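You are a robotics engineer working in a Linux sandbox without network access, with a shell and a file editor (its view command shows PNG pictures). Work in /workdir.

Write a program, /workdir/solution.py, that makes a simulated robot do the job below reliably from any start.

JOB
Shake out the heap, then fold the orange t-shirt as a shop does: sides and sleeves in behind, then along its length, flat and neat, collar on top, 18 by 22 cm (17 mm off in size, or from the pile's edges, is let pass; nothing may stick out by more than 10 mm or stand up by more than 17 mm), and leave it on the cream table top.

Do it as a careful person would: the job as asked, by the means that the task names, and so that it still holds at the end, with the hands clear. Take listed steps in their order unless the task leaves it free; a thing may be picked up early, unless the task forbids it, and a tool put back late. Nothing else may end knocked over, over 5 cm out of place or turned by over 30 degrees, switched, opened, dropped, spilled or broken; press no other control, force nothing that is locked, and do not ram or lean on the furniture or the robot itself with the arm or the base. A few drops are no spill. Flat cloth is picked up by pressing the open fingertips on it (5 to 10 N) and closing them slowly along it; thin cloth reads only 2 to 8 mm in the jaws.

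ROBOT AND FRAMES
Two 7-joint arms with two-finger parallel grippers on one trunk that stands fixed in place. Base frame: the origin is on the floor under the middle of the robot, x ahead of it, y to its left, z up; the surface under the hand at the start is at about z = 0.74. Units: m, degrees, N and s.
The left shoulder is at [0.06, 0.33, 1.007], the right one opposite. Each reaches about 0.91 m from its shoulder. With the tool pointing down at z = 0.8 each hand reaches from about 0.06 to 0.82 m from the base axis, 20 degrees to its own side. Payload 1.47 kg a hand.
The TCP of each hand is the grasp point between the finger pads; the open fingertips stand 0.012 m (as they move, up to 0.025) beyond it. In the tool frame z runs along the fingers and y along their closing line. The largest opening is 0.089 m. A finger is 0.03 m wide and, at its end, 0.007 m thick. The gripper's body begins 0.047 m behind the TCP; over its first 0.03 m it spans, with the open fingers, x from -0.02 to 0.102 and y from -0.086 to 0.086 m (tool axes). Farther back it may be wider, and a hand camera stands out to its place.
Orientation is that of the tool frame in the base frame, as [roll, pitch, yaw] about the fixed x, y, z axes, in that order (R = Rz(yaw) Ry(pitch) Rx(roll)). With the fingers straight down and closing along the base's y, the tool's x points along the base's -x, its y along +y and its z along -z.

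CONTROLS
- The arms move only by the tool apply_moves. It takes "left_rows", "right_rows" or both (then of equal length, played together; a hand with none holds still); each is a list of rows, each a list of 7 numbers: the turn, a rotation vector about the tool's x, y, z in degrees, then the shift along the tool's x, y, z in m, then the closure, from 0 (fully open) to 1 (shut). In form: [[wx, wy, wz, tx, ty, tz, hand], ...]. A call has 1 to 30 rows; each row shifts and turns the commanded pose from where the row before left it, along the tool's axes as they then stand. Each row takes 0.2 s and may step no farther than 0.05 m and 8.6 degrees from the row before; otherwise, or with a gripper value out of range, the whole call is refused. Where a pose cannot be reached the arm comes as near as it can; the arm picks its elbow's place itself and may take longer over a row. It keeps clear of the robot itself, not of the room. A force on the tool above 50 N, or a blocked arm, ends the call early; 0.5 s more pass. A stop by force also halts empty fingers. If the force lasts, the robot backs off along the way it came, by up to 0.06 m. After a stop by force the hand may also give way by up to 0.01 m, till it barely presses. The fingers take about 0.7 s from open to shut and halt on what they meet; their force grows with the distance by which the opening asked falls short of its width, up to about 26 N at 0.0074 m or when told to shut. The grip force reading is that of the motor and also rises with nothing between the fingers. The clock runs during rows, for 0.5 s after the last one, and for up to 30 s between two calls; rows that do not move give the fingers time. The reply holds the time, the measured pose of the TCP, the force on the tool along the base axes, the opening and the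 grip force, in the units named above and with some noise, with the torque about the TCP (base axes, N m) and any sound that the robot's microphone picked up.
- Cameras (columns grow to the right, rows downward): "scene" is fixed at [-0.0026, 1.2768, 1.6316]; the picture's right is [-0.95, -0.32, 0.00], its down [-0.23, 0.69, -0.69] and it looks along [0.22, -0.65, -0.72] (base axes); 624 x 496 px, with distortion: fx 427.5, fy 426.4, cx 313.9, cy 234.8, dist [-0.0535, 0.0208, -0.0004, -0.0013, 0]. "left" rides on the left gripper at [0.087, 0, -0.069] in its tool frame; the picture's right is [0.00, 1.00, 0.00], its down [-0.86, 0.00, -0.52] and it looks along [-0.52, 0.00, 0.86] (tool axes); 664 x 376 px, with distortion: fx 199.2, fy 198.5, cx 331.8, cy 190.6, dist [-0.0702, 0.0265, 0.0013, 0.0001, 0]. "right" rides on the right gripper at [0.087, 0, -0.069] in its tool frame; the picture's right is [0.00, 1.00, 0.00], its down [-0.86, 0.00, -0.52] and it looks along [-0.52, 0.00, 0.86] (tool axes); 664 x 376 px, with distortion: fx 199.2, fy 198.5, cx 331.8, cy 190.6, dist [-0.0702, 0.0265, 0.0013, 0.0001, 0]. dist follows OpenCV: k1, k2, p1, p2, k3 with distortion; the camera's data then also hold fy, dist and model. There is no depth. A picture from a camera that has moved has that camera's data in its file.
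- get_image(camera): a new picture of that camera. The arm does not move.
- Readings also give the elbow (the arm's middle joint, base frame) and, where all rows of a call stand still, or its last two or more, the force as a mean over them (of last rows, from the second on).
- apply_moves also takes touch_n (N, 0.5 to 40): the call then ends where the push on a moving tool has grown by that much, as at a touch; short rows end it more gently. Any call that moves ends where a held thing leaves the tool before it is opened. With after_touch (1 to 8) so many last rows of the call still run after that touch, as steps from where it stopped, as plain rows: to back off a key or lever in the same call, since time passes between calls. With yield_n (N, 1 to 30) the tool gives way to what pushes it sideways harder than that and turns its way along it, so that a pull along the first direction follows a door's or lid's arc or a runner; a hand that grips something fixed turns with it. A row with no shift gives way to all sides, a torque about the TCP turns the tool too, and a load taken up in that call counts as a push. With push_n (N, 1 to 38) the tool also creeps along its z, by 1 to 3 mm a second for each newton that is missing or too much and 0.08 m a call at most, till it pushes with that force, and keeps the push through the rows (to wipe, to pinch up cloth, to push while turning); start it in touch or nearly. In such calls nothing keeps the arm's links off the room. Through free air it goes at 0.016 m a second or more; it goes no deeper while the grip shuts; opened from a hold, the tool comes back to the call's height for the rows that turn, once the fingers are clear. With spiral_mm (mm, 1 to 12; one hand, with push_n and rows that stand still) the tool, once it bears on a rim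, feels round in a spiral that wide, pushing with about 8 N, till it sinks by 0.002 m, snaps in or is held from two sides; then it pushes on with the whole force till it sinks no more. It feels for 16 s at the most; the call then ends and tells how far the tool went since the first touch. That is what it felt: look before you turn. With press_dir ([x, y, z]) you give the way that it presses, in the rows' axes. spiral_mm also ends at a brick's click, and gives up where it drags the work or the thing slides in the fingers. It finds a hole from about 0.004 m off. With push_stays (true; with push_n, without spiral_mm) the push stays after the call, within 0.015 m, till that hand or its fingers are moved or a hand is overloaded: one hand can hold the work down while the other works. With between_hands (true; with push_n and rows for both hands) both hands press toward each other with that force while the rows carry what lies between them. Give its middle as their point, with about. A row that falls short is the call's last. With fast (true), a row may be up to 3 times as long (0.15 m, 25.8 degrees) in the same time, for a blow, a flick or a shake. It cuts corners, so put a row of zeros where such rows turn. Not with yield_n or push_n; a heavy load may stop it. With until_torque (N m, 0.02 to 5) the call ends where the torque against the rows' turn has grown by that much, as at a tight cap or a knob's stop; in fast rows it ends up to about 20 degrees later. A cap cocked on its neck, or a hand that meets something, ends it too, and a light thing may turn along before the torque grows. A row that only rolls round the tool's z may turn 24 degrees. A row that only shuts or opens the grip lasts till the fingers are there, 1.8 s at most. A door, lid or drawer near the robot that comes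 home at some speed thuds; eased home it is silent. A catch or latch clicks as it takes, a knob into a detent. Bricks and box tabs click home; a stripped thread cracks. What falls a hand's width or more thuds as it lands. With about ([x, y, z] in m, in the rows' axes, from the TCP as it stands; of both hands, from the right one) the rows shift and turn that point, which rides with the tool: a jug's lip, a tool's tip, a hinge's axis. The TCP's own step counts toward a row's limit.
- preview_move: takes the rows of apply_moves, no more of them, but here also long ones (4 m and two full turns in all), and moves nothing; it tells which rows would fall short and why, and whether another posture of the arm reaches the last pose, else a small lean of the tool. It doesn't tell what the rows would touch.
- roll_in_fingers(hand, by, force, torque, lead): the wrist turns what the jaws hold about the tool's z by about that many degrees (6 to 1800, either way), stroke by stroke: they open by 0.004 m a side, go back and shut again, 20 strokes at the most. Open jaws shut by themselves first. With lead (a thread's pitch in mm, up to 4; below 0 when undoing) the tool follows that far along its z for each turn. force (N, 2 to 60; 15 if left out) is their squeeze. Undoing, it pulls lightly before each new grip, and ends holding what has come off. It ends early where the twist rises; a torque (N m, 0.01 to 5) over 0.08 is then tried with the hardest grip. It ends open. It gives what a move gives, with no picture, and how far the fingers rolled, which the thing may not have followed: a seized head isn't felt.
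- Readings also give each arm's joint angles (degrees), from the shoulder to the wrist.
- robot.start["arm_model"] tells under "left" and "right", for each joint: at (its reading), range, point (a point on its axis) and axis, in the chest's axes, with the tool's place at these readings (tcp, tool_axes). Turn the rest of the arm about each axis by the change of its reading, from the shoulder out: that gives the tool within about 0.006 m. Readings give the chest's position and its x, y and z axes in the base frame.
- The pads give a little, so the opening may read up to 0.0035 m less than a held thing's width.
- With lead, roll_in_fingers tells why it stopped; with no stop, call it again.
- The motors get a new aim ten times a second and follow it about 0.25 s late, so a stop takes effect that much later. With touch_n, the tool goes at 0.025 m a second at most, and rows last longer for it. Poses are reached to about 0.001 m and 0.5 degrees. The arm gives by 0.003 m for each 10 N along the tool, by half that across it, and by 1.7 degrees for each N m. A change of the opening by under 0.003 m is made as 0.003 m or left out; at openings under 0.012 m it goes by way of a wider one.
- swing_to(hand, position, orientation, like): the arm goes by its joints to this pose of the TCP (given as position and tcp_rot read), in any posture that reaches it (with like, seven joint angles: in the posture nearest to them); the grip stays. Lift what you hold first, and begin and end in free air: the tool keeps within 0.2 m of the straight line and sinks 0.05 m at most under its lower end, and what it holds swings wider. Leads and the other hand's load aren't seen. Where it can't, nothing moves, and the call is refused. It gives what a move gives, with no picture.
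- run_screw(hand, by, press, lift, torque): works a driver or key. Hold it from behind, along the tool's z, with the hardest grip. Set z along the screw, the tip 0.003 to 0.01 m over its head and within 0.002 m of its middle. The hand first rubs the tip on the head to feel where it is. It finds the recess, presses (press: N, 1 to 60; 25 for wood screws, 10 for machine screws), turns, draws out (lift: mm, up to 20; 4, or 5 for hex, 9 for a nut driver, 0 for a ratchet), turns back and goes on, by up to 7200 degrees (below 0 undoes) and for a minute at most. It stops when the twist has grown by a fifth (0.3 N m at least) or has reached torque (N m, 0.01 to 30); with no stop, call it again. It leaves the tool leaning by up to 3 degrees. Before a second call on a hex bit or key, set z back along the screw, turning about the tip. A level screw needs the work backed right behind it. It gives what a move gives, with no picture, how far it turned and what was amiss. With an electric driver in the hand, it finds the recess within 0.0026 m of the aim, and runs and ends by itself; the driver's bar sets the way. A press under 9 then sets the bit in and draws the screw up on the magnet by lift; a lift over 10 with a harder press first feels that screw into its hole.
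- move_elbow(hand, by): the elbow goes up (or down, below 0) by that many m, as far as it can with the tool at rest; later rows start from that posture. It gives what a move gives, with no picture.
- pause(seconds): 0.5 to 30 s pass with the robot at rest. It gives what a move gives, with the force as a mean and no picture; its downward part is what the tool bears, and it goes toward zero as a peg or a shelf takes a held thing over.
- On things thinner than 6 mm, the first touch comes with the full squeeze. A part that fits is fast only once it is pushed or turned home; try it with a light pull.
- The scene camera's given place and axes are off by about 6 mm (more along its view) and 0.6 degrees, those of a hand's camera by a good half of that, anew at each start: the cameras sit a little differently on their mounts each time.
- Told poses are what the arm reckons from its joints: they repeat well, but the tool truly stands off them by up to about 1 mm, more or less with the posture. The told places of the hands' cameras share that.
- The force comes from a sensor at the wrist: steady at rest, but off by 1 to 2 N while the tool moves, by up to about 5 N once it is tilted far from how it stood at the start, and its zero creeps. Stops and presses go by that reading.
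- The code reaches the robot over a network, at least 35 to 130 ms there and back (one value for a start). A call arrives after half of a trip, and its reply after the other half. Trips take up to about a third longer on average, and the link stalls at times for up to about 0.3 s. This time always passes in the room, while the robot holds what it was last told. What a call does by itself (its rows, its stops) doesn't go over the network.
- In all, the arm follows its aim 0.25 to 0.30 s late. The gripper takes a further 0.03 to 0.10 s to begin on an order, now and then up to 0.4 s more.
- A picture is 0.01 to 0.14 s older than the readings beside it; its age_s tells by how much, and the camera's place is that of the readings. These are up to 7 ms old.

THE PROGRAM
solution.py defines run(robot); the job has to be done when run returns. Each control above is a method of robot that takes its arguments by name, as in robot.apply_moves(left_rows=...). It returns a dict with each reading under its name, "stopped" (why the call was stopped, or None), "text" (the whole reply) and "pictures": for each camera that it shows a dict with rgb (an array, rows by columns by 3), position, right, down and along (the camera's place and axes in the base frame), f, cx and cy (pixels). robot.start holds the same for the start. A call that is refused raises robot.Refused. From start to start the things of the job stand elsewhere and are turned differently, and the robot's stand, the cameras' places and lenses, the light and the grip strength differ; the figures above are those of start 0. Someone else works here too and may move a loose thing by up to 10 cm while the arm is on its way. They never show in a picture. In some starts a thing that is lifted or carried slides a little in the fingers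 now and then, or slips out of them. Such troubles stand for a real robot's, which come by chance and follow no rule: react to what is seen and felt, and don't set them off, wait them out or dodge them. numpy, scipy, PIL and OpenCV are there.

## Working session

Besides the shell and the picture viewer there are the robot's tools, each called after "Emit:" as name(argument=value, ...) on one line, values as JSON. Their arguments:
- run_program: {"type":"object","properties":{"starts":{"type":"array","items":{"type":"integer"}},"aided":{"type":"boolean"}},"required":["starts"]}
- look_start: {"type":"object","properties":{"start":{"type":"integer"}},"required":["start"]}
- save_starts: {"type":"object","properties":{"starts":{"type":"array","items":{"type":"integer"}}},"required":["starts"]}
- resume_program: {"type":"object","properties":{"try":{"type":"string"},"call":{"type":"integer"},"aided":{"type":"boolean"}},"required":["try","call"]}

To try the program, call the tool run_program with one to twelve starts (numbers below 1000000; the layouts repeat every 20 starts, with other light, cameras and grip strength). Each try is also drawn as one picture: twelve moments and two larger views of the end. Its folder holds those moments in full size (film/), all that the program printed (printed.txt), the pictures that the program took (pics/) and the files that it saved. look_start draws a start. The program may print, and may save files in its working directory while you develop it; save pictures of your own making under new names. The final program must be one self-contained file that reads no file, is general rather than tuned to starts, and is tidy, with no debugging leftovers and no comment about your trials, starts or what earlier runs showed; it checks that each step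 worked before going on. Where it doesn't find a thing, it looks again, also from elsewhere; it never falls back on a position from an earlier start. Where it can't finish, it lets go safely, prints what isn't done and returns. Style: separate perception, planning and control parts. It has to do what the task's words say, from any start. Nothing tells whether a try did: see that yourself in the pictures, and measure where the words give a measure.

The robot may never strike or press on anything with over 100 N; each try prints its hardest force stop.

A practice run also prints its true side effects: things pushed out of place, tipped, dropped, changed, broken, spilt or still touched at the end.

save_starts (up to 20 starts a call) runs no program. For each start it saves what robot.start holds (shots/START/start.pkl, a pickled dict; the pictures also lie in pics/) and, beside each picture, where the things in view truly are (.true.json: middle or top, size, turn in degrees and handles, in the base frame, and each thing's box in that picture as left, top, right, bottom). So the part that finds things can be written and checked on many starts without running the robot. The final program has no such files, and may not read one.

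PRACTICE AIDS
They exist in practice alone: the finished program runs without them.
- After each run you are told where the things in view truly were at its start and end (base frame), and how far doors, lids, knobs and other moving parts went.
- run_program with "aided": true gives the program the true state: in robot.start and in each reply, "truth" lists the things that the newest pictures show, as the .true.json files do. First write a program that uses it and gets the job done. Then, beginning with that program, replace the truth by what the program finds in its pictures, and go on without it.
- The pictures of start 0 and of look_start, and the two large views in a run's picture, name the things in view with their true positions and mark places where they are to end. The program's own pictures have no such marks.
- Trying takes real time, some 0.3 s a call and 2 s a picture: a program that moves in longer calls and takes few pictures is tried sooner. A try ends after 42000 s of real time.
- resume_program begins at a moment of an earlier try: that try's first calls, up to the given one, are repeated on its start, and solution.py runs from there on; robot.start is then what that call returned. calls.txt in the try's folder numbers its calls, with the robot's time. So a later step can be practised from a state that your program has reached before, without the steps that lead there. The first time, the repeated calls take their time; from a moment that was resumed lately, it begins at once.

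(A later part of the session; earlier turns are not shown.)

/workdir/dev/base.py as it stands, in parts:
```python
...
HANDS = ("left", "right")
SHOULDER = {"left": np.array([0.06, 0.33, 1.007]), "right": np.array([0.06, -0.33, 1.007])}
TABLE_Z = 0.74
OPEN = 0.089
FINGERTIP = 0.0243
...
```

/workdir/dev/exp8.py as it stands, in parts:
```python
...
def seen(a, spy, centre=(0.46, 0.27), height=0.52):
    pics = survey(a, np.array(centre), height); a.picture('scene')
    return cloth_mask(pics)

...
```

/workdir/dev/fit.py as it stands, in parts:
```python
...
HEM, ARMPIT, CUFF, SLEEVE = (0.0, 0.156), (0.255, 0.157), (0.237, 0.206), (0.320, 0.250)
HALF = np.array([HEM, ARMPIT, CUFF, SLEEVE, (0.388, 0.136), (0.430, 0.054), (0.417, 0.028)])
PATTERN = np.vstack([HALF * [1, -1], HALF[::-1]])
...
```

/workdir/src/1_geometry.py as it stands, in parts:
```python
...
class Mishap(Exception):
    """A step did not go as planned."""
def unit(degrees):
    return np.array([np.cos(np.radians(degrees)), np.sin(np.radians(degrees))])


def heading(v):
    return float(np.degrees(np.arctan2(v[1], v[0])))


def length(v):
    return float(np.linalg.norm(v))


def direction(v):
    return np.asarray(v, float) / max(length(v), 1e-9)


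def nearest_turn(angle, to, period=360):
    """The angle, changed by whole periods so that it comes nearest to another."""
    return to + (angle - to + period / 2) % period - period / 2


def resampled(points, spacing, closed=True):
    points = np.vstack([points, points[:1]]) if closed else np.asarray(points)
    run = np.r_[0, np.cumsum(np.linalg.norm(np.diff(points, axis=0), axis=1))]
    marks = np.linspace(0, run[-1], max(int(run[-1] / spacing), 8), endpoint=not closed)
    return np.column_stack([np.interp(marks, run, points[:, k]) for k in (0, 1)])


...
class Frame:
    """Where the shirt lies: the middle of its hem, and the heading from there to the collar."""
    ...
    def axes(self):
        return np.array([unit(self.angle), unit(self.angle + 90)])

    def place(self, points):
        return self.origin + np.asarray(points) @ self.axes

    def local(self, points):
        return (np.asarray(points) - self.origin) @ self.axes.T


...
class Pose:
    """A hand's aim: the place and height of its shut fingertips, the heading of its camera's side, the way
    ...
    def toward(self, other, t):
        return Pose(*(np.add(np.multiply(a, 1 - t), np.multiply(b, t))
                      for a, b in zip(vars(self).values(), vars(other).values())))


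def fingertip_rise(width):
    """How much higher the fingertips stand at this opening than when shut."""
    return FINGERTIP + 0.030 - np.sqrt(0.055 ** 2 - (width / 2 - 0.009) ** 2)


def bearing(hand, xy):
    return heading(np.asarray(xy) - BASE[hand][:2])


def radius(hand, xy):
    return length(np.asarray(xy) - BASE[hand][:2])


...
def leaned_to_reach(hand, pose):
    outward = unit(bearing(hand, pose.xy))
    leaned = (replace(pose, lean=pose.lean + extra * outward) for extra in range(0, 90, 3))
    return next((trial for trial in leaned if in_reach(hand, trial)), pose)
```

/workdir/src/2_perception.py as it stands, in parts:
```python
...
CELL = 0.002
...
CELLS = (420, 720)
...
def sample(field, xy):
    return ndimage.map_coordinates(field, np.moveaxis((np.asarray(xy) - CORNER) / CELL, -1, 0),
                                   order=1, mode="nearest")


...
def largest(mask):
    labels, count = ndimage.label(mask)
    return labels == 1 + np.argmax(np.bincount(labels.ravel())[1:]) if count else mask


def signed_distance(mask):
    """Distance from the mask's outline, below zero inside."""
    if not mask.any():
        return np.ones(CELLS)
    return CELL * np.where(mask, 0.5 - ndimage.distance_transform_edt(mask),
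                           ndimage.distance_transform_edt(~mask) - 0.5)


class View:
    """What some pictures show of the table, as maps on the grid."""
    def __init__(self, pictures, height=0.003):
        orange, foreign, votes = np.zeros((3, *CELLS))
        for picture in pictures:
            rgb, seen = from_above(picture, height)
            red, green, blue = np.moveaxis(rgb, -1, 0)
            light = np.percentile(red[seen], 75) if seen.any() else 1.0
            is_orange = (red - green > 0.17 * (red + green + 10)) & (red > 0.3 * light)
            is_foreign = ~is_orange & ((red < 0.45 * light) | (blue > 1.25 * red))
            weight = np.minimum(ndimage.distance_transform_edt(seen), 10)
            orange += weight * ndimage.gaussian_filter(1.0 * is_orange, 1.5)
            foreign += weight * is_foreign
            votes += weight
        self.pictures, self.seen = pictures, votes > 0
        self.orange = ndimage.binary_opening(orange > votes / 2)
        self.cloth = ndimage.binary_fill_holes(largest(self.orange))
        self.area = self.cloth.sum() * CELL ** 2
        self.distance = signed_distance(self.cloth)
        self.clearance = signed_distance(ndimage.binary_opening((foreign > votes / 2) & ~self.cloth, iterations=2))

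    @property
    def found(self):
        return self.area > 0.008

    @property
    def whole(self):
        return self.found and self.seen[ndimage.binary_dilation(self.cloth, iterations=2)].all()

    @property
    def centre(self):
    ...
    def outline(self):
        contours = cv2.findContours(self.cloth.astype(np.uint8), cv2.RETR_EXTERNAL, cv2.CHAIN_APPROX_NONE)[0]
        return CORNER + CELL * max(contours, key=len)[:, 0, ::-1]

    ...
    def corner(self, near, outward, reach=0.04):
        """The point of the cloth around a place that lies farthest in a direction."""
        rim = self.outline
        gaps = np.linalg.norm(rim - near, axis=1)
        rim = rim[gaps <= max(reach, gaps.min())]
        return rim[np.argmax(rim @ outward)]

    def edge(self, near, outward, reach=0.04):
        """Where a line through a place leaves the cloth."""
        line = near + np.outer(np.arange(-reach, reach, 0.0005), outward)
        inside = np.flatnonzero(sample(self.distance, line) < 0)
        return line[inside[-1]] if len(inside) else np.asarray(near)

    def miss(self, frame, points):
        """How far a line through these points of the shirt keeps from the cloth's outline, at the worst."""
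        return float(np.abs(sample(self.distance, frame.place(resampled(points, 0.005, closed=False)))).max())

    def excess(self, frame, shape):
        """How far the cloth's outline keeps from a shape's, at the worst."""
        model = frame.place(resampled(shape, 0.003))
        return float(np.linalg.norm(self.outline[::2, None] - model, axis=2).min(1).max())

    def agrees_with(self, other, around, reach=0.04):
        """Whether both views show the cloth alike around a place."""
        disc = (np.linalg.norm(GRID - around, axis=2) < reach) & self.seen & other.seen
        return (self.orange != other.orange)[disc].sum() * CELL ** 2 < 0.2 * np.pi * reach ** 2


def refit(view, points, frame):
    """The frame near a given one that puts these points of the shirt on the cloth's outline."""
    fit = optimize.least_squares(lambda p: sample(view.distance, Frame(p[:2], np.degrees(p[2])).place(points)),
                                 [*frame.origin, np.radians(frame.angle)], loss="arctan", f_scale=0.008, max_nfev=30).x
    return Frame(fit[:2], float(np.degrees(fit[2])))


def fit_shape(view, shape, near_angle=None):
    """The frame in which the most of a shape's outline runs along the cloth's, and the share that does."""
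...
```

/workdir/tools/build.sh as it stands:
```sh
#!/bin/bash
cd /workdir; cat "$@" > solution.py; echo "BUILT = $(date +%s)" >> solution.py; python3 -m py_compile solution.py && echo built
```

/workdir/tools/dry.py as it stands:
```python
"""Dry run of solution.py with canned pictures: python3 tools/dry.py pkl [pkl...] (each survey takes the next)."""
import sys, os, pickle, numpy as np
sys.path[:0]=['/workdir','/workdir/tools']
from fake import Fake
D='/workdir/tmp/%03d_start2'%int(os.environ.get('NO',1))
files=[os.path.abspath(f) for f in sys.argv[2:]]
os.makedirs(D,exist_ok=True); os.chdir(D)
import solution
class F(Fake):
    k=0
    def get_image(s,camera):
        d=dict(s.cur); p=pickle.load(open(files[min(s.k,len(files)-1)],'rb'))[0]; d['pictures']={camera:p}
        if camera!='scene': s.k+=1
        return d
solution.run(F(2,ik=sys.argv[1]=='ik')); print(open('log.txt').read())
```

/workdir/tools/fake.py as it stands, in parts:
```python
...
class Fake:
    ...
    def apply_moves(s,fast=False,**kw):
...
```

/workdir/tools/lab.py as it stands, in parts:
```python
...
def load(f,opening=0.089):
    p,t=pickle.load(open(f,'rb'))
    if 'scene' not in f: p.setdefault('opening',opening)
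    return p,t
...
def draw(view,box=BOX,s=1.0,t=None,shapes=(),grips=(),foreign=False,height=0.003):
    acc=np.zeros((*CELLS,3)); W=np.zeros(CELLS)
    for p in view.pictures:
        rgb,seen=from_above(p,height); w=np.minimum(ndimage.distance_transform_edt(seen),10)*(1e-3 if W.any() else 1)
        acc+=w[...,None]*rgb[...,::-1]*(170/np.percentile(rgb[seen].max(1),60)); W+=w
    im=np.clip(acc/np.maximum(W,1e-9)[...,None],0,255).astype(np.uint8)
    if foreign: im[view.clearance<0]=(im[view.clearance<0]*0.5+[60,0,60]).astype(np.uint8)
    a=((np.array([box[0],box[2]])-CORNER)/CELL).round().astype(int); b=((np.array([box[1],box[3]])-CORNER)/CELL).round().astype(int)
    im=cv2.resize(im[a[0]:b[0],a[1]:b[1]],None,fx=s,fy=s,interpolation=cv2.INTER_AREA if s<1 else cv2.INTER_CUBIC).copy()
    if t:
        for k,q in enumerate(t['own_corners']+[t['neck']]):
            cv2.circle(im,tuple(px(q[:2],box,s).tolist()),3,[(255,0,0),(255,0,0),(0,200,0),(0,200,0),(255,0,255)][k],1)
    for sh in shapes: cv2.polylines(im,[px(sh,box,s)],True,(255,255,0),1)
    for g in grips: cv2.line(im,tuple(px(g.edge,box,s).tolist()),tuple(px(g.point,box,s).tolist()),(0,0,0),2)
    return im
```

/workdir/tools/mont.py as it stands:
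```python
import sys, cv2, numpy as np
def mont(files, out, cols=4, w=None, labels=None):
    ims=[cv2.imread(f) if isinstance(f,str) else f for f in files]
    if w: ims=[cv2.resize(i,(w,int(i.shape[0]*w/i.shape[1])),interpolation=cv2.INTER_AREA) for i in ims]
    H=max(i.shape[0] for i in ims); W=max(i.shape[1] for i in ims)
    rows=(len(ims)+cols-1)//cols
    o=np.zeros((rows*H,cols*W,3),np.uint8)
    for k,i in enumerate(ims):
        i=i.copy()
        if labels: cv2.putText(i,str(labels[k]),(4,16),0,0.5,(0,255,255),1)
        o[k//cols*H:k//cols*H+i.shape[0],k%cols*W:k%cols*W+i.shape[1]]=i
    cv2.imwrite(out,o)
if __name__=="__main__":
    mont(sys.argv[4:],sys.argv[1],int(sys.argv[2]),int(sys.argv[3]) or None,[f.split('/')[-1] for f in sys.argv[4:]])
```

View /workdir/tmp/a.png

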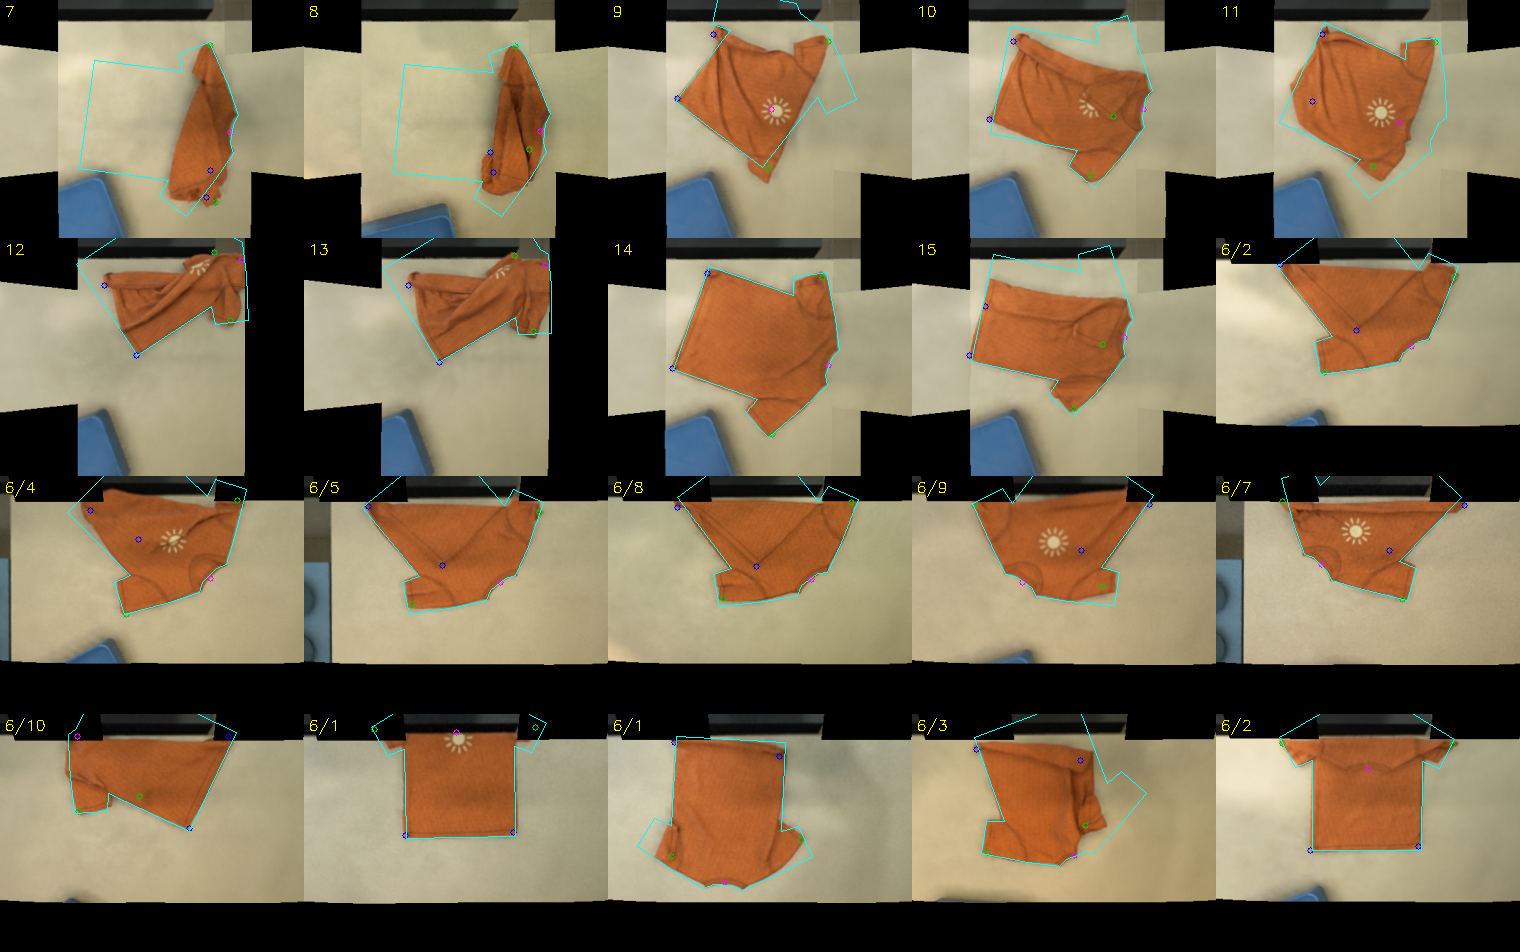

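```bash
cd /workdir/src; python3 - <<'E'
s=open('2_perception.py').read()
s=s.replace('''        orange, foreign, votes = np.zeros((3, *CELLS))
''','''        shares, votes = np.zeros((3, *CELLS)), np.zeros(CELLS)
''')
a=s.index("            is_orange = (red"); b=s.index("    @property\n    def found")
s=s[:a]+'''            orange = (red - green > 0.17 * (red + green + 10)) & (red > 0.3 * light)
            weight = np.minimum(ndimage.distance_transform_edt(seen), 10)
            for share, kind in zip(shares, (orange, red < 0.45 * light, blue > 1.25 * red + 10)):
                share += weight * ndimage.gaussian_filter(1.0 * kind, 1.5)
            votes += weight
        self.orange, dark, blue = (ndimage.binary_opening(share > votes / 2) for share in shares)
        self.pictures, self.seen = pictures, votes > 0
        self.cloth = ndimage.binary_fill_holes(largest(self.orange))
        self.area = self.cloth.sum() * CELL ** 2
        self.distance = signed_distance(self.cloth)
        self.to_tub = signed_distance(blue)
        self.to_border = signed_distance((dark | blue) & (self.distance > 0.006))

'''+s[b:]
open('2_perception.py','w').write(s)
E
cat > 3_planning.py <<'E'
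# ---------------------------------------------------------------------------------------------
# Planning
# ---------------------------------------------------------------------------------------------

# Where both arms reach what they need: for the side folds, and for the fold along the length.
SIDE_FOLD_PLACE = Frame(np.array([0.385, 0.10]), 75.0)
LENGTH_FOLD_PLACE = Frame(np.array([0.305, -0.095]), 75.0)
REACH = {"left": (0.19, 0.76), "right": (0.22, 0.765)}

HEM_LINE = np.array([(0, -0.1), (0, 0.1)])
COLLAR_LINE = np.vstack([FOLDED_HALF[1:] * [1, -1], FOLDED_HALF[:0:-1]])
SEAM_LINE = np.array([HEM + [0.05, 0], ARMPIT - [0.03, 0]])
SLEEVE_LINE = np.array([(CUFF + SLEEVE) / 2, SLEEVE, (SLEEVE + SHOULDER) / 2])
SHOULDER_LINE = np.array([(SLEEVE + 3 * SHOULDER) / 4, SHOULDER, (SHOULDER + NECK) / 2])


@dataclass(frozen=True)
class Grip:
    """A place on the cloth's edge, the way from it into the cloth, how much is taken, and the hand's attitude."""
    edge: np.ndarray
    inward: np.ndarray
    bite: float = 0.03
    facing: float = 0.0
    lean: tuple = (0, 0)

    @property
    def point(self):
        return self.edge + self.bite * self.inward


@dataclass(frozen=True)
class Laying:
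    """Where the hands end, the way in which the cloth trails from them, and how far it hangs from each."""
    ends: dict
    way: np.ndarray
    depths: dict

    def turn_from(self, points):
        line = heading(self.ends["left"] - self.ends["right"])
        return nearest_turn(line - heading(points["left"] - points["right"]), 0)


def can_take(view, hand, grip):
    low, high = REACH[hand]
    return (low < radius(hand, grip.point) < high and sample(view.to_border, [grip.point])[0] > 0.008
            and sample(view.to_tub, [grip.edge - 0.03 * grip.inward])[0] > 0.012)


def arms_apart(points):
    """Whether each hand keeps away from under the other arm."""
    return all(np.linalg.norm(np.linspace(BASE[other][:2], points[other], 30) - points[hand], axis=1).min() > 0.17
               for hand, other in (HANDS, HANDS[::-1]))


def can_take_both(view, grips):
    return (all(can_take(view, hand, grip) for hand, grip in grips.items())
            and arms_apart({hand: grip.point for hand, grip in grips.items()}))


def faced(view, hand, grip, end=None, turn=0.0):
    """The grip with its camera on the side that spares the wrist's travel and clears the tub."""
    start = bearing(hand, grip.point)

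    def strain(facing):
        travel = max(abs(facing - start), abs(facing + turn - bearing(hand, grip.point if end is None else end)))
        camera = grip.edge + np.outer([0.06, 0.11], unit(facing))
        return travel + 1000 * (travel > 165) + 200 * (sample(view.to_tub, camera).min() < 0.03)

    return replace(grip, facing=min((nearest_turn(heading(grip.inward) + side, start) for side in (90, -90)), key=strain))


def tip_grip(view, near):
    """A grip on the tip of the outline at this place, if there is one."""
    tips = [tip for tip in view.tips() if length(tip[0] - near) < 0.06]
    return Grip(*min(tips, key=lambda tip: length(tip[0] - near)), bite=0.028) if tips else None


def side_grips(view, frame, side):
    """The hem corner and the sleeve tip of one side, both taken across the shirt."""
    along, outward = frame.axes[0], side * frame.axes[1]
    hem = view.corner(frame.place(HEM * [1, side]), direction(outward - along))
    sleeve = view.corner(frame.place(SLEEVE * [1, side]), direction(outward + 0.6 * along))
    return dict(left=Grip(view.edge(sleeve - 0.005 * along, outward), -outward),
                right=Grip(view.edge(hem + 0.014 * along, outward), -outward))


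def free_place(view):
    """The place for the side folds, shifted as little as clears the tub and the table's edge."""
    rim = resampled(PATTERN, 0.015)

    def cost(offset):
        frame = Frame(SIDE_FOLD_PLACE.origin + offset[:2], SIDE_FOLD_PLACE.angle + offset[2])
        tight = np.clip(0.025 - sample(view.to_border, frame.place(rim)), 0, None).max()
        return 10 * tight + length(offset[:2]) + 0.004 * abs(offset[2]), frame

    offsets = np.mgrid[-0.03:0.031:0.01, -0.02:0.041:0.01, -4:9:2].reshape(3, -1).T
    return min(map(cost, offsets), key=lambda option: option[0])[1]


def hanging_by_side(view, frame, side):
    """Grips on one side of the shirt and the heading, on the pattern, in which it is to hang from them."""
    mirror = np.array([1, side])
    frame = refit(view, resampled(HALF[:-1] * mirror, 0.01, closed=False), frame)
    hem = tip_grip(view, frame.place(HEM * mirror))
    if hem is None or view.miss(frame, SEAM_LINE * mirror) > 0.025:
        return None
    if (view.miss(frame, SLEEVE_LINE * mirror) < 0.02 and view.miss(frame, HEM_LINE) < 0.04
            and view.miss(frame, COLLAR_LINE) < 0.03):
        grips = side_grips(view, frame, side)
        return frame, dict(grips, left=replace(grips["left"], bite=0.035)), -80
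    if view.miss(frame, SHOULDER_LINE * mirror) < 0.018:
        inward = (unit(-150) * mirror) @ frame.axes
        return frame, dict(left=Grip(view.edge(frame.place(SHOULDER * mirror), -inward), inward, 0.028), right=hem), -105
    return None


def plan_side_lay(view, frame):
    """Grips and a laying that bring a known side next to the robot, face down if it can be had; or None."""
    goal, options = free_place(view), []
    for side in (1, -1):
        hanging = hanging_by_side(view, frame, side)
        if hanging is None or not can_take_both(view, hanging[1]):
            continue
        own, grips, trail = hanging
        held = {hand: own.local(grip.point) * [1, side] for hand, grip in grips.items()}
        laying = Laying({hand: goal.place(held[hand]) for hand in HANDS}, unit(trail) @ goal.axes,
                        {hand: ((PATTERN - held[hand]) @ unit(trail)).max() for hand in HANDS})
        turn = laying.turn_from({hand: grip.point for hand, grip in grips.items()})
        if abs(turn) < 110:
            by_sleeve, face_down = held["left"][1] > ARMPIT[1], (side < 0) == view.shows_print
            grips = {hand: faced(view, hand, grip, laying.ends[hand], turn) for hand, grip in grips.items()}
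            options.append((2 * by_sleeve + (face_down == by_sleeve), grips, laying, by_sleeve))
    return max(options, key=lambda option: option[0])[1:] if options else None


def spread_laying(span):
    """A laying for cloth held by any two tips."""
    right = np.array([0.26, 0.05])
    return Laying(dict(left=right + [0, span], right=right), unit(0), dict(left=0.36, right=0.36))


def plan_diagonal(view, frame):
    """Grips on a hem corner and the opposite sleeve, for a shirt whose shoulders lie tucked over; or None."""
    if view.miss(frame, HEM_LINE) > 0.02 or view.miss(frame, COLLAR_LINE) < 0.03:
        return None
    for side in (1, -1):
        grips = dict(left=tip_grip(view, frame.place(SLEEVE * [1, -side])), right=tip_grip(view, frame.place(HEM * [1, side])))
        if all(grips.values()) and can_take_both(view, grips):
            laying = spread_laying(0.46)
            turn = laying.turn_from({hand: grip.point for hand, grip in grips.items()})
            if abs(turn) < 110:
                return {hand: faced(view, hand, grip, laying.ends[hand], turn) for hand, grip in grips.items()}
    return None


def plan_first_grip(view, frame, misses):
    """The left hand's grip on a sleeve, or else on the most slender tip; after a miss, on the next one."""
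    grips = [Grip(*tip, bite=0.028) for tip in view.tips()]
    grips += [Grip(point, direction(view.centre - point), 0.04) for point in resampled(view.outline, 0.08)]
    if frame is not None:
        sleeves = [frame.place(SLEEVE * [1, side]) for side in (1, -1) if view.miss(frame, SLEEVE_LINE * [1, side]) < 0.03]
        grips = [grip for grip in (tip_grip(view, sleeve) for sleeve in sleeves) if grip] + grips
    grips = [grip for grip in grips if can_take(view, "left", grip)]
    if not grips:
        raise Mishap("no edge of the shirt is within reach")
    return faced(view, "left", grips[misses // 2 % len(grips)])


def plan_second_grip(view, first):
    """The right hand's grip on the far end of the cloth that trails from the left."""
    grips = [Grip(*tip, bite=0.028) for tip in view.tips()] if view.found else []
    grips = [grip for grip in grips if length(grip.edge - first) > 0.25 and can_take(view, "right", grip)]
    if not grips:
        raise Mishap("the shirt's free end is not within reach")
    return faced(view, "right", max(grips, key=lambda grip: length(grip.edge - first)))


def lies_as(view, frame, folds, slack):
    """Whether the cloth lies neatly as it should after so many folds; `slack` widens the limits."""
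    limits = [(HEM_LINE * [1, 0.8], 0.010), (COLLAR_LINE, 0.012)]
    for side, is_open in ((1, folds < 1), (-1, folds < 2)):
        lines = ([(SEAM_LINE, 0.013), (SLEEVE_LINE, 0.018), (SHOULDER_LINE, 0.013)] if is_open
                 else [(np.array([(0.02, PILE_WIDTH / 2), (0.39, PILE_WIDTH / 2)]), 0.013 if folds < 2 else 0.009)])
        limits += [(line * [1, side], limit) for line, limit in lines]
    return (all(view.miss(frame, line) < slack * limit for line, limit in limits)
            and view.excess(frame, SHAPES[folds]) < slack * (0.025 if folds < 2 else 0.016))


def can_fold_sides(view, frame):
    return (abs(nearest_turn(frame.angle - SIDE_FOLD_PLACE.angle, 0)) < 25
            and all(can_take_both(view, side_grips(view, frame, side)) for side in (1, -1)))


def plan_side_fold(view, frame, side):
    """Grips on one side and their places once it is folded in; the second fold follows the first one's edge."""
    grips, targets = side_grips(view, frame, side), {}
    for hand, grip in grips.items():
        along, across = frame.local(grip.point)
        crease = PILE_WIDTH / 2 - 0.002
        if side < 0:
            first = view.edge(frame.place([max(along, 0.03), PILE_WIDTH / 2]), frame.axes[1])
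            crease += PILE_WIDTH / 2 - frame.local(first)[1]
        targets[hand] = frame.place([along, 2 * side * crease - across])
    return {hand: replace(grip, facing=nearest_turn(frame.angle, 0)) for hand, grip in grips.items()}, targets


def shoulder_grips(view, frame):
    """Both corners of the strip's collar end; the wrists lean apart to make room for the left camera."""
    along, across = frame.axes
    return {hand: Grip(view.edge(frame.place([0.422, 0.07 * side]), along, 0.02), -along, 0.04,
                       nearest_turn(frame.angle - 90, 0), -8 * side * across) for hand, side in zip(HANDS, (1, -1))}


def can_fold_length(frame):
    return (radius("right", frame.place([0.407, -0.07])) < 0.752 and radius("left", frame.place([0.407, 0.07])) > 0.24
            and abs(nearest_turn(frame.angle - LENGTH_FOLD_PLACE.angle, 0)) < 10
            and length(frame.origin - LENGTH_FOLD_PLACE.origin) < 0.05)


def plan_length_fold(view, frame, grips):
    """The grips' places, in the shirt's frame, that bring the collar's points just over the hem."""
    hem = np.median([frame.local(view.edge(frame.place([0, v]), -frame.axes[0]))[0] for v in np.linspace(-0.07, 0.07, 7)])
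    collar = np.mean([frame.local(view.corner(frame.place(NECK * [1, side]), frame.axes[0], 0.02))[0] for side in (1, -1)])
    return {hand: frame.local(grip.point) * [-1, 1] + [hem + collar - P["over"], 0] for hand, grip in grips.items()}


def follow_hem(before, frame, view, expected):
    """The shirt's frame once its hem, as seen before, has slid to about where it is expected."""
    points = frame.local(before.outline[::2])
    points = points[points[:, 0] < 0.045]
    if not view.found:
        return expected
    start = Frame(view.edge(expected.origin, -expected.axes[0], 0.06), expected.angle)
    found = refit(view, points[sample(1.0 * view.seen, start.place(points)) > 0.99], start)
    plausible = length(found.origin - expected.origin) < 0.06 and abs(found.angle - expected.angle) < 10
    return found if plausible else expected


E
cat > 4_control.py <<'E'
# ---------------------------------------------------------------------------------------------
# Control
# ---------------------------------------------------------------------------------------------

GAPE = 0.05
UPRIGHT = (0, 0)
PARK = dict(left=dict(xy=(0.35, 0.72), z=0.3, facing=60, lean=UPRIGHT, width=OPEN),
            right=dict(xy=(0.3, -0.25), z=0.3, facing=30, lean=UPRIGHT, width=OPEN))


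class Moved(Mishap):
    """The shirt no longer lies where it was seen."""


class Motion:
    """A chain of straight legs for one or both hands, played in as few calls as possible."""

    def __init__(self, arms, fast):
        self.arms, self.fast = arms, fast
        self.paths = {hand: [arms.aim[hand]] for hand in HANDS}
        self.moving = set()

    def to(self, step=0.045, rows=1, **changes):
        """Adds a leg. A hand's change holds fields of its Pose, a shift `by` or a `turn`."""
        scale, goals = 2.8 if self.fast else 1.0, {}
        for hand in HANDS:
            start = goal = self.paths[hand][-1]
            if hand in changes:
                change = {name: np.asarray(value, float) for name, value in changes[hand].items()}
                shift, turn = change.pop("by", np.zeros(3)), change.pop("turn", 0)
                goal = replace(start, **change)
                goal = replace(goal, xy=goal.xy + shift[:2], z=goal.z + shift[2], facing=goal.facing + turn)
                goal = leaned_to_reach(hand, goal)
                self.moving.add(hand)
            angle = np.hypot(goal.facing - start.facing, length(goal.lean - start.lean))
            rows = max(rows, length(goal.position - start.position) / (step * scale), angle / (7.4 * scale))
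            goals[hand] = goal
        rows = int(np.ceil(rows - 1e-6))
        for hand, goal in goals.items():
            start = self.paths[hand][-1]
            self.paths[hand] += [start.toward(goal, k / rows) for k in range(1, rows + 1)]
        return self

    def all(self, hands, step=0.045, rows=1, **change):
        return self.to(step, rows, **{hand: change for hand in hands})

    def dwell(self, hands):
        """Gives the fingers a moment."""
        return self.all(hands, turn=0.7).all(hands, turn=-0.7)

    def attempt(self, **options):
        """Plays the legs and returns whether every hand came to their end."""
        paths = {hand: self.paths[hand][1:] for hand in HANDS if hand in self.moving}
        return self.arms.play(paths, dict(options, fast=True) if self.fast else options)

    def run(self, **options):
        if not self.attempt(**options):
            raise Mishap(self.arms.reading["stopped"] or "a hand fell short of its aim")


class Arms:
    """The robot, with each hand's last aim."""

    def __init__(self, robot):
        self.robot, self.reading = robot, robot.start
        self.aim = {hand: self.measured(hand, OPEN if self.opening(hand) > 0.02 else 0.0) for hand in HANDS}

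    def opening(self, hand):
        return self.reading[hand + "_width"]

    def holds(self, hand):
        return self.aim[hand].width < 0.001 and self.opening(hand) > 0.0013

    def measured(self, hand, width):
        position = np.array(self.reading[hand + "_position"], float)
        rotation = Rotation.from_euler("xyz", self.reading[hand + "_tcp_rot"], degrees=True)
        along = rotation.apply([0, 0, 1])
        lean = direction(along[:2]) * np.degrees(np.arccos(np.clip(-along[2], -1, 1)))
        upright = Rotation.from_rotvec([-lean[1], lean[0], 0], degrees=True) * rotation
        facing = nearest_turn(heading(upright.apply([1, 0, 0])), bearing(hand, position[:2]))
        tip = position + FINGERTIP * along
        return Pose(tip[:2], tip[2] - TABLE_Z, facing, lean, width)

    def motion(self, fast=False):
        return Motion(self, fast)

    def rows(self, hand, path):
        rows, here = [], self.measured(hand, 0.0)
        for pose in path:
            back = here.rotation.inv()
            rows.append([float(v) for v in (*(back * pose.rotation).as_rotvec(degrees=True),
                                            *back.apply(pose.position - here.position),
                                            np.clip(1 - pose.width / OPEN, 0, 1))])
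            here = pose
        return rows

    def play(self, paths, options):
        for first in range(0, len(next(iter(paths.values()))), 30):
            parts = {hand: path[first:first + 30] for hand, path in paths.items()}
            rows = {hand + "_rows": self.rows(hand, part) for hand, part in parts.items()}
            try:
                self.reading = self.robot.apply_moves(**rows, **options)
            except self.robot.Refused as refusal:
                self.aim = {hand: self.measured(hand, self.aim[hand].width) for hand in HANDS}
                raise Mishap(f"a move was refused: {refusal}")
            if not all([self.follow(hand, part) for hand, part in parts.items()]) or self.reading["stopped"]:
                return False
        return True

    def follow(self, hand, path):
        """Sets the hand's aim to where it came along a path, and returns whether that is the path's end."""
        here = self.measured(hand, 0.0)

        def gap(pose):
            return length(pose.position - here.position) + (pose.rotation.inv() * here.rotation).magnitude() / 10

        arrived = gap(path[-1]) < 0.02
        reached = path[-1] if arrived else min([self.aim[hand], *path], key=gap)
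        self.aim[hand] = reached if gap(reached) < 0.004 else replace(
            here, facing=nearest_turn(here.facing, reached.facing), width=reached.width)
        return arrived

    def picture(self, camera):
        picture = dict(self.robot.get_image(camera=camera)["pictures"][camera])
        if camera in HANDS:
            picture["opening"] = self.opening(camera)
        return picture


def park(arms, hand):
    if length(arms.aim[hand].xy - PARK[hand]["xy"]) > 0.02:
        arms.motion(fast=True).to(**{hand: PARK[hand]}).run()


def look(arms, hand, centre, facing, height):
    """A picture from above a place, or from as near to it as the hand gets."""
    reach = np.clip(radius(hand, centre), 0.3, 0.66)
    xy = BASE[hand][:2] + reach * unit(bearing(hand, centre)) - 0.02 * unit(facing)
    arms.motion(fast=True).to(**{hand: dict(xy=xy, z=height - 0.11, facing=facing, lean=10 * unit(facing), width=OPEN)}
                              ).attempt()
    return arms.picture(hand)


def survey(arms, centre, height):
    """Two pictures from opposite sides, in which the errors of the camera's mount cancel."""
    park(arms, "right")
    facings = (90, -90) if arms.aim["left"].facing > 0 else (-90, 90)
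    return [look(arms, "left", centre, facing, height) for facing in facings]


def check_hold(arms, hands):
    empty = [hand for hand in hands if not arms.holds(hand)]
    if empty:
        raise Mishap(f"the {empty[0]} hand holds no cloth")


def pinch(arms, grips, view=None):
    """Presses the open fingertips down across the edge and sweeps the outer one in to the inner one."""
    motion = arms.motion(fast=True)
    for hand, grip in grips.items():
        motion.to(**{hand: dict(xy=grip.point - GAPE / 2 * grip.inward, z=0.12, facing=grip.facing,
                                lean=grip.lean, width=GAPE)})
    motion.run()
    if view and not all(View([arms.picture(hand)]).agrees_with(view, grip.edge) for hand, grip in grips.items()):
        raise Moved("the shirt has moved")
    arms.motion().all(grips, z=0.003).run()
    closing = {hand: dict(xy=grip.point, width=0) for hand, grip in grips.items()}
    arms.motion().all(grips, rows=2).to(rows=4, **closing).dwell(grips).run(push_n=7)
    check_hold(arms, grips)


def release(arms, ways, sweep=0.025):
    """Opens each hand away from the cloth, so that the inner finger strokes the pinched edge flat."""
    def moved(far, up, **change):
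        return {hand: dict(by=(*(far * way), up), **change) for hand, way in ways.items()}

    motion = arms.motion().to(rows=2, **moved(0.018, 0, width=0.04)).dwell(ways)
    motion.to(rows=2, **moved(sweep, 0.004)).all(ways, by=(0, 0, 0.09)).run()


def let_go(arms):
    """Puts down whatever the hands still hold, over the free part of the table, and lifts them clear."""
    for hand, spot in (("right", (0.40, 0.10)), ("left", (0.42, 0.42))):
        motion = arms.motion()
        if arms.holds(hand) and arms.aim[hand].z > 0.16:
            motion.to(**{hand: dict(xy=spot, lean=UPRIGHT)}).to(**{hand: dict(z=0.04, lean=UPRIGHT)})
        if arms.aim[hand].width < 0.02:
            motion.to(rows=2, **{hand: dict(width=GAPE)}).dwell([hand])
        motion.to(**{hand: dict(z=max(motion.paths[hand][-1].z, 0.15))}).attempt()


def shake(arms, hands, way):
    motion = arms.motion(fast=True)
    for stroke in (0.12, -0.12) * 2:
        motion.all(hands, by=(*(stroke * way), 0)).all(hands)
    motion.run()
    check_hold(arms, hands)


def hang(arms, laying, ahead, above, laid=0.0, **change):
    """The hands' aims when so much of the hanging cloth has been laid."""
    hanging = {hand: max(laying.depths[hand] - laid, 0) for hand in HANDS}
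    return {hand: dict(xy=laying.ends[hand] + (hanging[hand] + ahead) * laying.way, z=hanging[hand] + above,
                       lean=UPRIGHT, **change) for hand in HANDS}


def lift(arms, laying):
    turn = laying.turn_from({hand: arms.aim[hand].xy for hand in HANDS})
    arms.motion().all(HANDS, by=(0, 0, 0.1)).to(**hang(arms, laying, -0.14, 0.04, turn=turn)).run()
    check_hold(arms, HANDS)


def lay(arms, laying):
    """Sets the hanging cloth's lower edge down and draws the rest flat toward the robot."""
    motion = arms.motion()
    for laid in (0, *sorted(laying.depths.values())):
        motion.to(**hang(arms, laying, 0.02, 0.015, laid))
    motion.to(rows=2, **hang(arms, laying, 0, 0.008, laid=1)).run()
    middle = (laying.ends["left"] + laying.ends["right"]) / 2 + 0.15 * laying.way
    closing = {hand: unit(arms.aim[hand].facing + 90) for hand in HANDS}
    release(arms, {hand: way * np.sign(way @ (laying.ends[hand] - middle)) for hand, way in closing.items()})


def lay_by_side(arms, view, grips, laying, by_sleeve):
    pinch(arms, grips, view)
    lift(arms, laying)
    if not by_sleeve:
        shake(arms, HANDS, laying.way)
    lay(arms, laying)


def spread(arms):
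    """Lifts the cloth by the two tips held, draws it taut, shakes it and lays it out."""
    span = length(arms.aim["left"].xy - arms.aim["right"].xy) - 0.01
    lift(arms, spread_laying(span))
    arms.motion().to(left=dict(by=(0, max(0.51 - span, 0.005), 0))).attempt(touch_n=2.0)
    laying = spread_laying(length(arms.aim["left"].xy - arms.aim["right"].xy) - 0.012)
    arms.motion().to(**hang(arms, laying, -0.14, 0.04)).run()
    shake(arms, HANDS, laying.way)
    lay(arms, laying)


def shake_out(arms, view, grip):
    """Shakes the shirt out by one tip, trails it over the table, and spreads it by that tip and the farthest."""
    pinch(arms, dict(left=grip), view)
    arms.motion().to(left=dict(z=0.24)).to(left=dict(xy=(0.42, 0.2), z=0.54, facing=0, lean=UPRIGHT)).run()
    shake(arms, ["left"], unit(0))
    arms.motion().to(left=dict(xy=(0.40, 0.08))).to(left=dict(xy=(0.40, 0.60), z=0.036, lean=UPRIGHT)
                                                    ).to(rows=2, left=dict(xy=(0.40, 0.64), z=0.021)).run()
    check_hold(arms, ["left"])
    trailing = View([look(arms, "right", (0.40, 0.22), -10, 0.42)])
    pinch(arms, dict(right=plan_second_grip(trailing, arms.aim["left"].xy)))
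    spread(arms)


def carry(arms, waypoints, way_back):
    """Takes both hands along waypoints. If one loses the cloth, the other puts it back where it lay."""
    motion = arms.motion()
    for waypoint in waypoints:
        motion.to(**waypoint)
    if motion.attempt() and all(map(arms.holds, HANDS)):
        return
    holding = [hand for hand in HANDS if arms.holds(hand)]
    if holding:
        motion = arms.motion().all(HANDS, by=(0, 0, 0.03))
        motion.to(**{hand: dict(xy=grip.point, z=0.012 if hand in holding else 0.06, lean=grip.lean)
                     for hand, grip in way_back.items()}).run()
        release(arms, {hand: -grip.inward for hand, grip in way_back.items()})
    raise Mishap("the cloth slipped during a fold")


def fold_side(arms, view, grips, targets, heights):
    pinch(arms, grips, view)
    arc = [{hand: dict(xy=grip.point + (1 - np.cos(t)) / 2 * (targets[hand] - grip.point), lean=UPRIGHT,
                       z=heights[hand] * min(1, 2 * t / np.pi) + 0.4 * np.sin(t) * length(targets[hand] - grip.point))
            for hand, grip in grips.items()} for t in np.linspace(0, np.pi, 11)[1:]]
    carry(arms, arc[:6], grips)
    carry(arms, arc[6:], grips)
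    release(arms, {hand: grip.inward for hand, grip in grips.items()}, sweep=0.015)


def slide(arms, frame, goal, at):
    """Presses the right hand's fingertips on the folded shirt and draws it over the table into another frame."""
    turn = nearest_turn(goal.angle - frame.angle, 0)
    arms.motion(fast=True).to(right=dict(xy=frame.place([at, 0]), z=0.1, facing=nearest_turn(frame.angle, 45),
                                         lean=UPRIGHT, width=OPEN)).run()
    arms.motion().to(right=dict(z=0.006 - fingertip_rise(OPEN))).run()
    arms.motion().to(rows=3, right={}).to(step=0.02, right=dict(xy=goal.place([at, 0]), turn=turn)).run(push_n=4)
    arms.motion().to(right=dict(z=0.1)).run()


def smooth_collar(arms, frame, targets):
    """Lets go, sets the shut fingers behind the pinched edge, and strokes it flat by opening them."""
    way = -frame.axes[0]
    motion = arms.motion().all(HANDS, rows=2, by=(*(0.008 * way), 0.003), width=0.03).dwell(HANDS).all(HANDS, by=(0, 0, 0.05))
    motion.to(rows=2, **{hand: dict(xy=frame.place(targets[hand] + [0.032, 0]), width=0) for hand in HANDS})
    motion.all(HANDS, z=P["smooth"])
    for width in np.linspace(0.014, 0.084, 6):
        motion.all(HANDS, by=(*(0.007 * way), 0), z=P["smooth"] - fingertip_rise(width), width=width)
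    motion.dwell(HANDS).all(HANDS, by=(0, 0, 0.09)).run()


def fold_length(arms, view, frame, wary):
    """Draws the strip back from the table's end, then lays its collar end over onto the hem."""
    grips = shoulder_grips(view, frame)
    targets = plan_length_fold(view, frame, grips)
    pinch(arms, grips, view if wary else None)
    drawn = Frame(frame.place([P["back"], 0]), frame.angle)
    starts = {hand: frame.local(grip.point) for hand, grip in grips.items()}

    def waypoint(frame, share, z):
        return {hand: dict(xy=frame.place(starts[hand] + share * (targets[hand] - starts[hand])), z=z,
                           lean=grip.lean + 250 * P["back"] * max(1 - 2 * share, 0) * frame.axes[0])
                for hand, grip in grips.items()}

    way_back = {hand: replace(grip, edge=grip.edge + P["back"] * frame.axes[0]) for hand, grip in grips.items()}
    carry(arms, [waypoint(drawn, share, z) for share, z in P["arc1"]], way_back)
    frame = follow_hem(view, frame, View([arms.picture(hand) for hand in HANDS], 0.006), drawn)
    NOTE("hem", drawn, frame)
    carry(arms, [waypoint(frame, share, z) for share, z in P["arc2"]], way_back)
    arms.picture("left"); arms.picture("right")
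    smooth_collar(arms, frame, targets)
    return frame


E
cd /workdir; cat > dev/spy.py <<'E'


import os, sys, time, pickle, json
P = dict(over=0.003, back=0.07, smooth=0.016,
         arc1=[(0, 0.02), (0.03, 0.045), (0.1, 0.07), (0.25, 0.085), (0.5, 0.075), (0.72, 0.055)], arc2=[(0.86, 0.036), (1, 0.018)])
LOG = None
def NOTE(*a):
    if LOG: print('##', *a, file=LOG)
class Spy:
    """Development only: logs calls, truth and pictures."""
    def __init__(s, robot, limit=1e9, scene=False):
        global LOG
        s.robot, s.start, s.Refused, s.t0, s.limit, s.scene = robot, robot.start, robot.Refused, time.time(), limit, scene
        LOG = s.log = open('log.txt', 'w', buffering=1); s.clock = robot.start['clock']; s.n = 0; s.truth = None; s.last = robot.start
        s.keep(robot.start)
    def keep(s, r):
        for t in r.get('truth') or []:
            if 'shirt' in t['name']: s.truth = t
    def say(s, *a): print(*a, file=s.log)
    def __getattr__(s, name):
        def call(**kw):
            if time.time()-s.t0 > s.limit: raise TimeoutError
            t = time.time(); r = getattr(s.robot, name)(**kw); s.n += 1; s.keep(r)
            if name == 'get_image':
                p = dict(r['pictures'][kw['camera']])
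                if kw['camera'] in HANDS: p['opening'] = s.last[kw['camera']+'_width']
                pickle.dump((p, s.truth if r.get('truth') else None), open(f"p{s.n:03d}_{kw['camera']}.pkl", 'wb'))
                s.say(f"{s.n} pic {kw['camera']}", *([s.truth['own_corners'], s.truth['neck'], s.truth['top_z'], s.truth['lies_open']] if r.get('truth') and s.truth else []))
            elif 'clock' in r:
                hs = [h for h in HANDS if h+'_rows' in kw or kw.get('hand') == h]
                s.say(f"{s.n} {name[:5]} {len(kw.get(hs[0]+'_rows', [])) if hs else ''}r {time.time()-t:.0f}/{r['clock']-s.clock:.1f} t{r['clock']}",
                      *[f"{h[0]}{np.round(r[h+'_position'],3).tolist()} F{r[h+'_force']} w{r[h+'_width']*1000:.1f}" for h in hs], (r['stopped'] or '')[:90],
                      *[l[:160] for l in r['text'].split('\n') if not l.startswith(('left', 'right', 'clock', 'chest', 'truth', 'pictures', 'stopped'))])
                s.clock = r['clock']; s.last = r
                if s.scene and any(r[h+'_width'] < 0.015 and r[h+'_position'][2] > 0.9 for h in hs): s.get_image(camera='scene')
            return r
        return call
def start_number():
    return int(os.getcwd().split('start')[-1].split('_')[0])
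def run_number():
    return int(os.getcwd().split('/')[-1][:3])
E
cat > dev/exp9.py <<'E'


def body(spy, k):
    a = Arms(spy)
    view = View([dict(pickle.load(open(f'/workdir/runs/018_start2/{f}.pkl', 'rb'))[0], opening=0.089) for f in ('p025_left', 'p027_left')], 0.005)
    frame, share = fit_shape(view, SHAPES[2], 75); NOTE(frame, share, lies_as(view, frame, 2, 1), can_fold_length(frame))
    if k == 1: P.update(arc1=[(0, 0.02), (0.03, 0.06), (0.1, 0.10), (0.25, 0.14), (0.5, 0.13), (0.72, 0.08)], arc2=[(0.86, 0.042), (1, 0.018)])
    frame = fold_length(a, view, frame, True)
    survey(a, frame.place([0.11, 0]), 0.30); a.picture('scene')

def run(robot):
    spy = Spy(robot, 75*60)
    try: body(spy, run_number()-21)
    except TimeoutError: spy.say('timeout')
E
sed -i 's/view.clearance/view.to_border/g' tools/lab.py
tools/build.sh src/1_*.py src/2_*.py src/3_*.py src/4_*.py dev/spy.py dev/exp9.py;  sed -n 106,110p runs/018_start2/calls.txt; NO=21 python3 tools/dry.py ik runs/018_start2/p025_left.pkl | cut -c1-170
```

```text
built
106 169.5 s apply_moves
107 169.6 s get_image
108 169.6 s get_image
109 173.1 s apply_moves
110 174.3 s apply_moves
## Frame(origin=array([ 0.3089894 , -0.09432483]), angle=74.04797207191923) 0.8183594029985851 True True
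1 apply 20r 1/4.6 t4.6 l[0.351, 0.319, 0.884] F[0.0, 0.0, 0.0] w50.0 r[0.487, 0.27, 0.884] F[0.0, 0.0, 0.0] w50.0  
2 pic left [[0.663, 0.384, 0.741], [0.591, 0.375, 0.741], [0.534, 0.477, 0.741], [0.639, 0.302, 0.741]] [0.5, 0.401, 0.745] 0.851 0.2
3 pic right [[0.663, 0.384, 0.741], [0.591, 0.375, 0.741], [0.534, 0.477, 0.741], [0.639, 0.302, 0.741]] [0.5, 0.401, 0.745] 0.851 0.2
4 apply 3r 0/1.2 t5.8 l[0.351, 0.319, 0.767] F[0.0, 0.0, 0.0] w50.0 r[0.487, 0.27, 0.766] F[0.0, 0.0, 0.0] w50.0  
5 apply 8r 0/2.2 t8.0 l[0.344, 0.295, 0.767] F[0.0, 0.0, 0.0] w4.0 r[0.48, 0.246, 0.766] F[0.0, 0.0, 0.0] w4.0  
6 apply 11r 1/2.8 t10.8 l[0.296, 0.126, 0.819] F[0.0, 0.0, 0.0] w4.0 r[0.437, 0.087, 0.819] F[0.0, 0.0, 0.0] w4.0  
7 pic left [[0.663, 0.384, 0.741], [0.591, 0.375, 0.741], [0.534, 0.477, 0.741], [0.639, 0.302, 0.741]] [0.5, 0.401, 0.745] 0.851 0.2
8 pic right [[0.663, 0.384, 0.741], [0.591, 0.375, 0.741], [0.534, 0.477, 0.741], [0.639, 0.302, 0.741]] [0.5, 0.401, 0.745] 0.851 0.2
## hem Frame(origin=array([ 0.32822767, -0.02702038]), angle=74.04797207191923) Frame(origin=array([ 0.32822767, -0.02702038]), angle=74.04797207191923)
9 apply 4r 0/1.4 t12.2 l[0.269, 0.034, 0.782] F[0.0, 0.0, 0.0] w4.0 r[0.411, -0.003, 0.782] F[0.0, 0.0, 0.0] w4.0  
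10 pic left [[0.663, 0.384, 0.741], [0.591, 0.375, 0.741], [0.534, 0.477, 0.741], [0.639, 0.302, 0.741]] [0.5, 0.401, 0.745] 0.851 0.2
11 pic right [[0.663, 0.384, 0.741], [0.591, 0.375, 0.741], [0.534, 0.477, 0.741], [0.639, 0.302, 0.741]] [0.5, 0.401, 0.745] 0.851 0.2
12 apply 20r 2/4.6 t16.8 l[0.266, 0.024, 0.86] F[0.0, 0.0, 0.0] w84.0 r[0.409, -0.013, 0.86] F[0.0, 0.0, 0.0] w84.0  
13 apply 3r 0/1.2 t18.0 r[0.3, -0.25, 1.064] F[0.0, 0.0, 0.0] w89.0  
14 apply 4r 0/1.4 t19.4 l[0.358, 0.103, 0.954] F[0.0, 0.0, 0.0] w89.0  
15 pic left [[0.663, 0.384, 0.741], [0.591, 0.375, 0.741], [0.534, 0.477, 0.741], [0.639, 0.302, 0.741]] [0.5, 0.401, 0.745] 0.851 0.2
16 apply 9r 0/2.4 t21.8 l[0.358, 0.054, 0.954] F[0.0, 0.0, 0.0] w89.0  
17 pic left [[0.663, 0.384, 0.741], [0.591, 0.375, 0.741], [0.534, 0.477, 0.741], [0.639, 0.302, 0.741]] [0.5, 0.401, 0.745] 0.851 0.2
18 pic scene [[0.663, 0.384, 0.741], [0.591, 0.375, 0.741], [0.534, 0.477, 0.741], [0.639, 0.302, 0.741]] [0.5, 0.401, 0.745] 0.851 0.2
```

Emit:
resume_program(try="018_start2", call=108, aided=true)

```text
start 2: the program ran to its end; ended at 196 s after 18 calls; force stops 0; side effects: none; picture: runs/021_start2/film.png
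truly, at the start (base frame, m): cream table top top [0.597, 0.378, 0.74], turned 90.0 degrees; orange t-shirt middle [0.584, 0.379, 0.772], its own corners (two of the hem, then the upper outer ends) [[0.663, 0.384, 0.741], [0.591, 0.375, 0.741], [0.534, 0.477, 0.741], [0.639, 0.302, 0.741]], the middle of its top edge [0.5, 0.401, 0.745], 20% lying open; shallow tiffin tin middle [0.487, -0.322, 0.763], turned 90.0 degrees; shallow tiffin tin middle [0.632, -0.322, 0.763], turned 90.0 degrees; laundry tub middle [0.77, 0.052, 0.775], turned -69.0 degrees
truly, at the end (base frame, m): cream table top top [0.597, 0.378, 0.74], turned 90.0 degrees; orange t-shirt middle [0.342, 0.042, 0.751], its own corners (two of the hem, then the upper outer ends) [[0.348, -0.095, 0.753], [0.289, -0.079, 0.747], [0.404, 0.034, 0.756], [0.297, 0.073, 0.749]], the middle of its top edge [0.337, -0.041, 0.749], 29% lying open; shallow tiffin tin middle [0.487, -0.322, 0.763], turned 90.0 degrees; shallow tiffin tin middle [0.487, -0.462, 0.763], turned 90.0 degrees
```

Emit:
resume_program(try="018_start2", call=108, aided=true)

```text
start 2: the program ran to its end; ended at 194 s after 18 calls; force stops 0; side effects: none; picture: runs/022_start2/film.png
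truly, at the start (base frame, m): cream table top top [0.597, 0.378, 0.74], turned 90.0 degrees; orange t-shirt middle [0.584, 0.379, 0.772], its own corners (two of the hem, then the upper outer ends) [[0.663, 0.384, 0.741], [0.591, 0.375, 0.741], [0.534, 0.477, 0.741], [0.639, 0.302, 0.741]], the middle of its top edge [0.5, 0.401, 0.745], 20% lying open; shallow tiffin tin middle [0.487, -0.322, 0.763], turned 90.0 degrees; shallow tiffin tin middle [0.632, -0.322, 0.763], turned 90.0 degrees; laundry tub middle [0.77, 0.052, 0.775], turned -69.0 degrees
truly, at the end (base frame, m): cream table top top [0.597, 0.378, 0.74], turned 90.0 degrees; orange t-shirt middle [0.343, 0.059, 0.753], its own corners (two of the hem, then the upper outer ends) [[0.338, -0.081, 0.753], [0.281, -0.061, 0.747], [0.401, 0.049, 0.761], [0.328, 0.091, 0.745]], the middle of its top edge [0.331, -0.01, 0.751], 29% lying open; shallow tiffin tin middle [0.487, -0.322, 0.763], turned 90.0 degrees; shallow tiffin tin middle [0.487, -0.462, 0.763], turned 90.0 degrees
```

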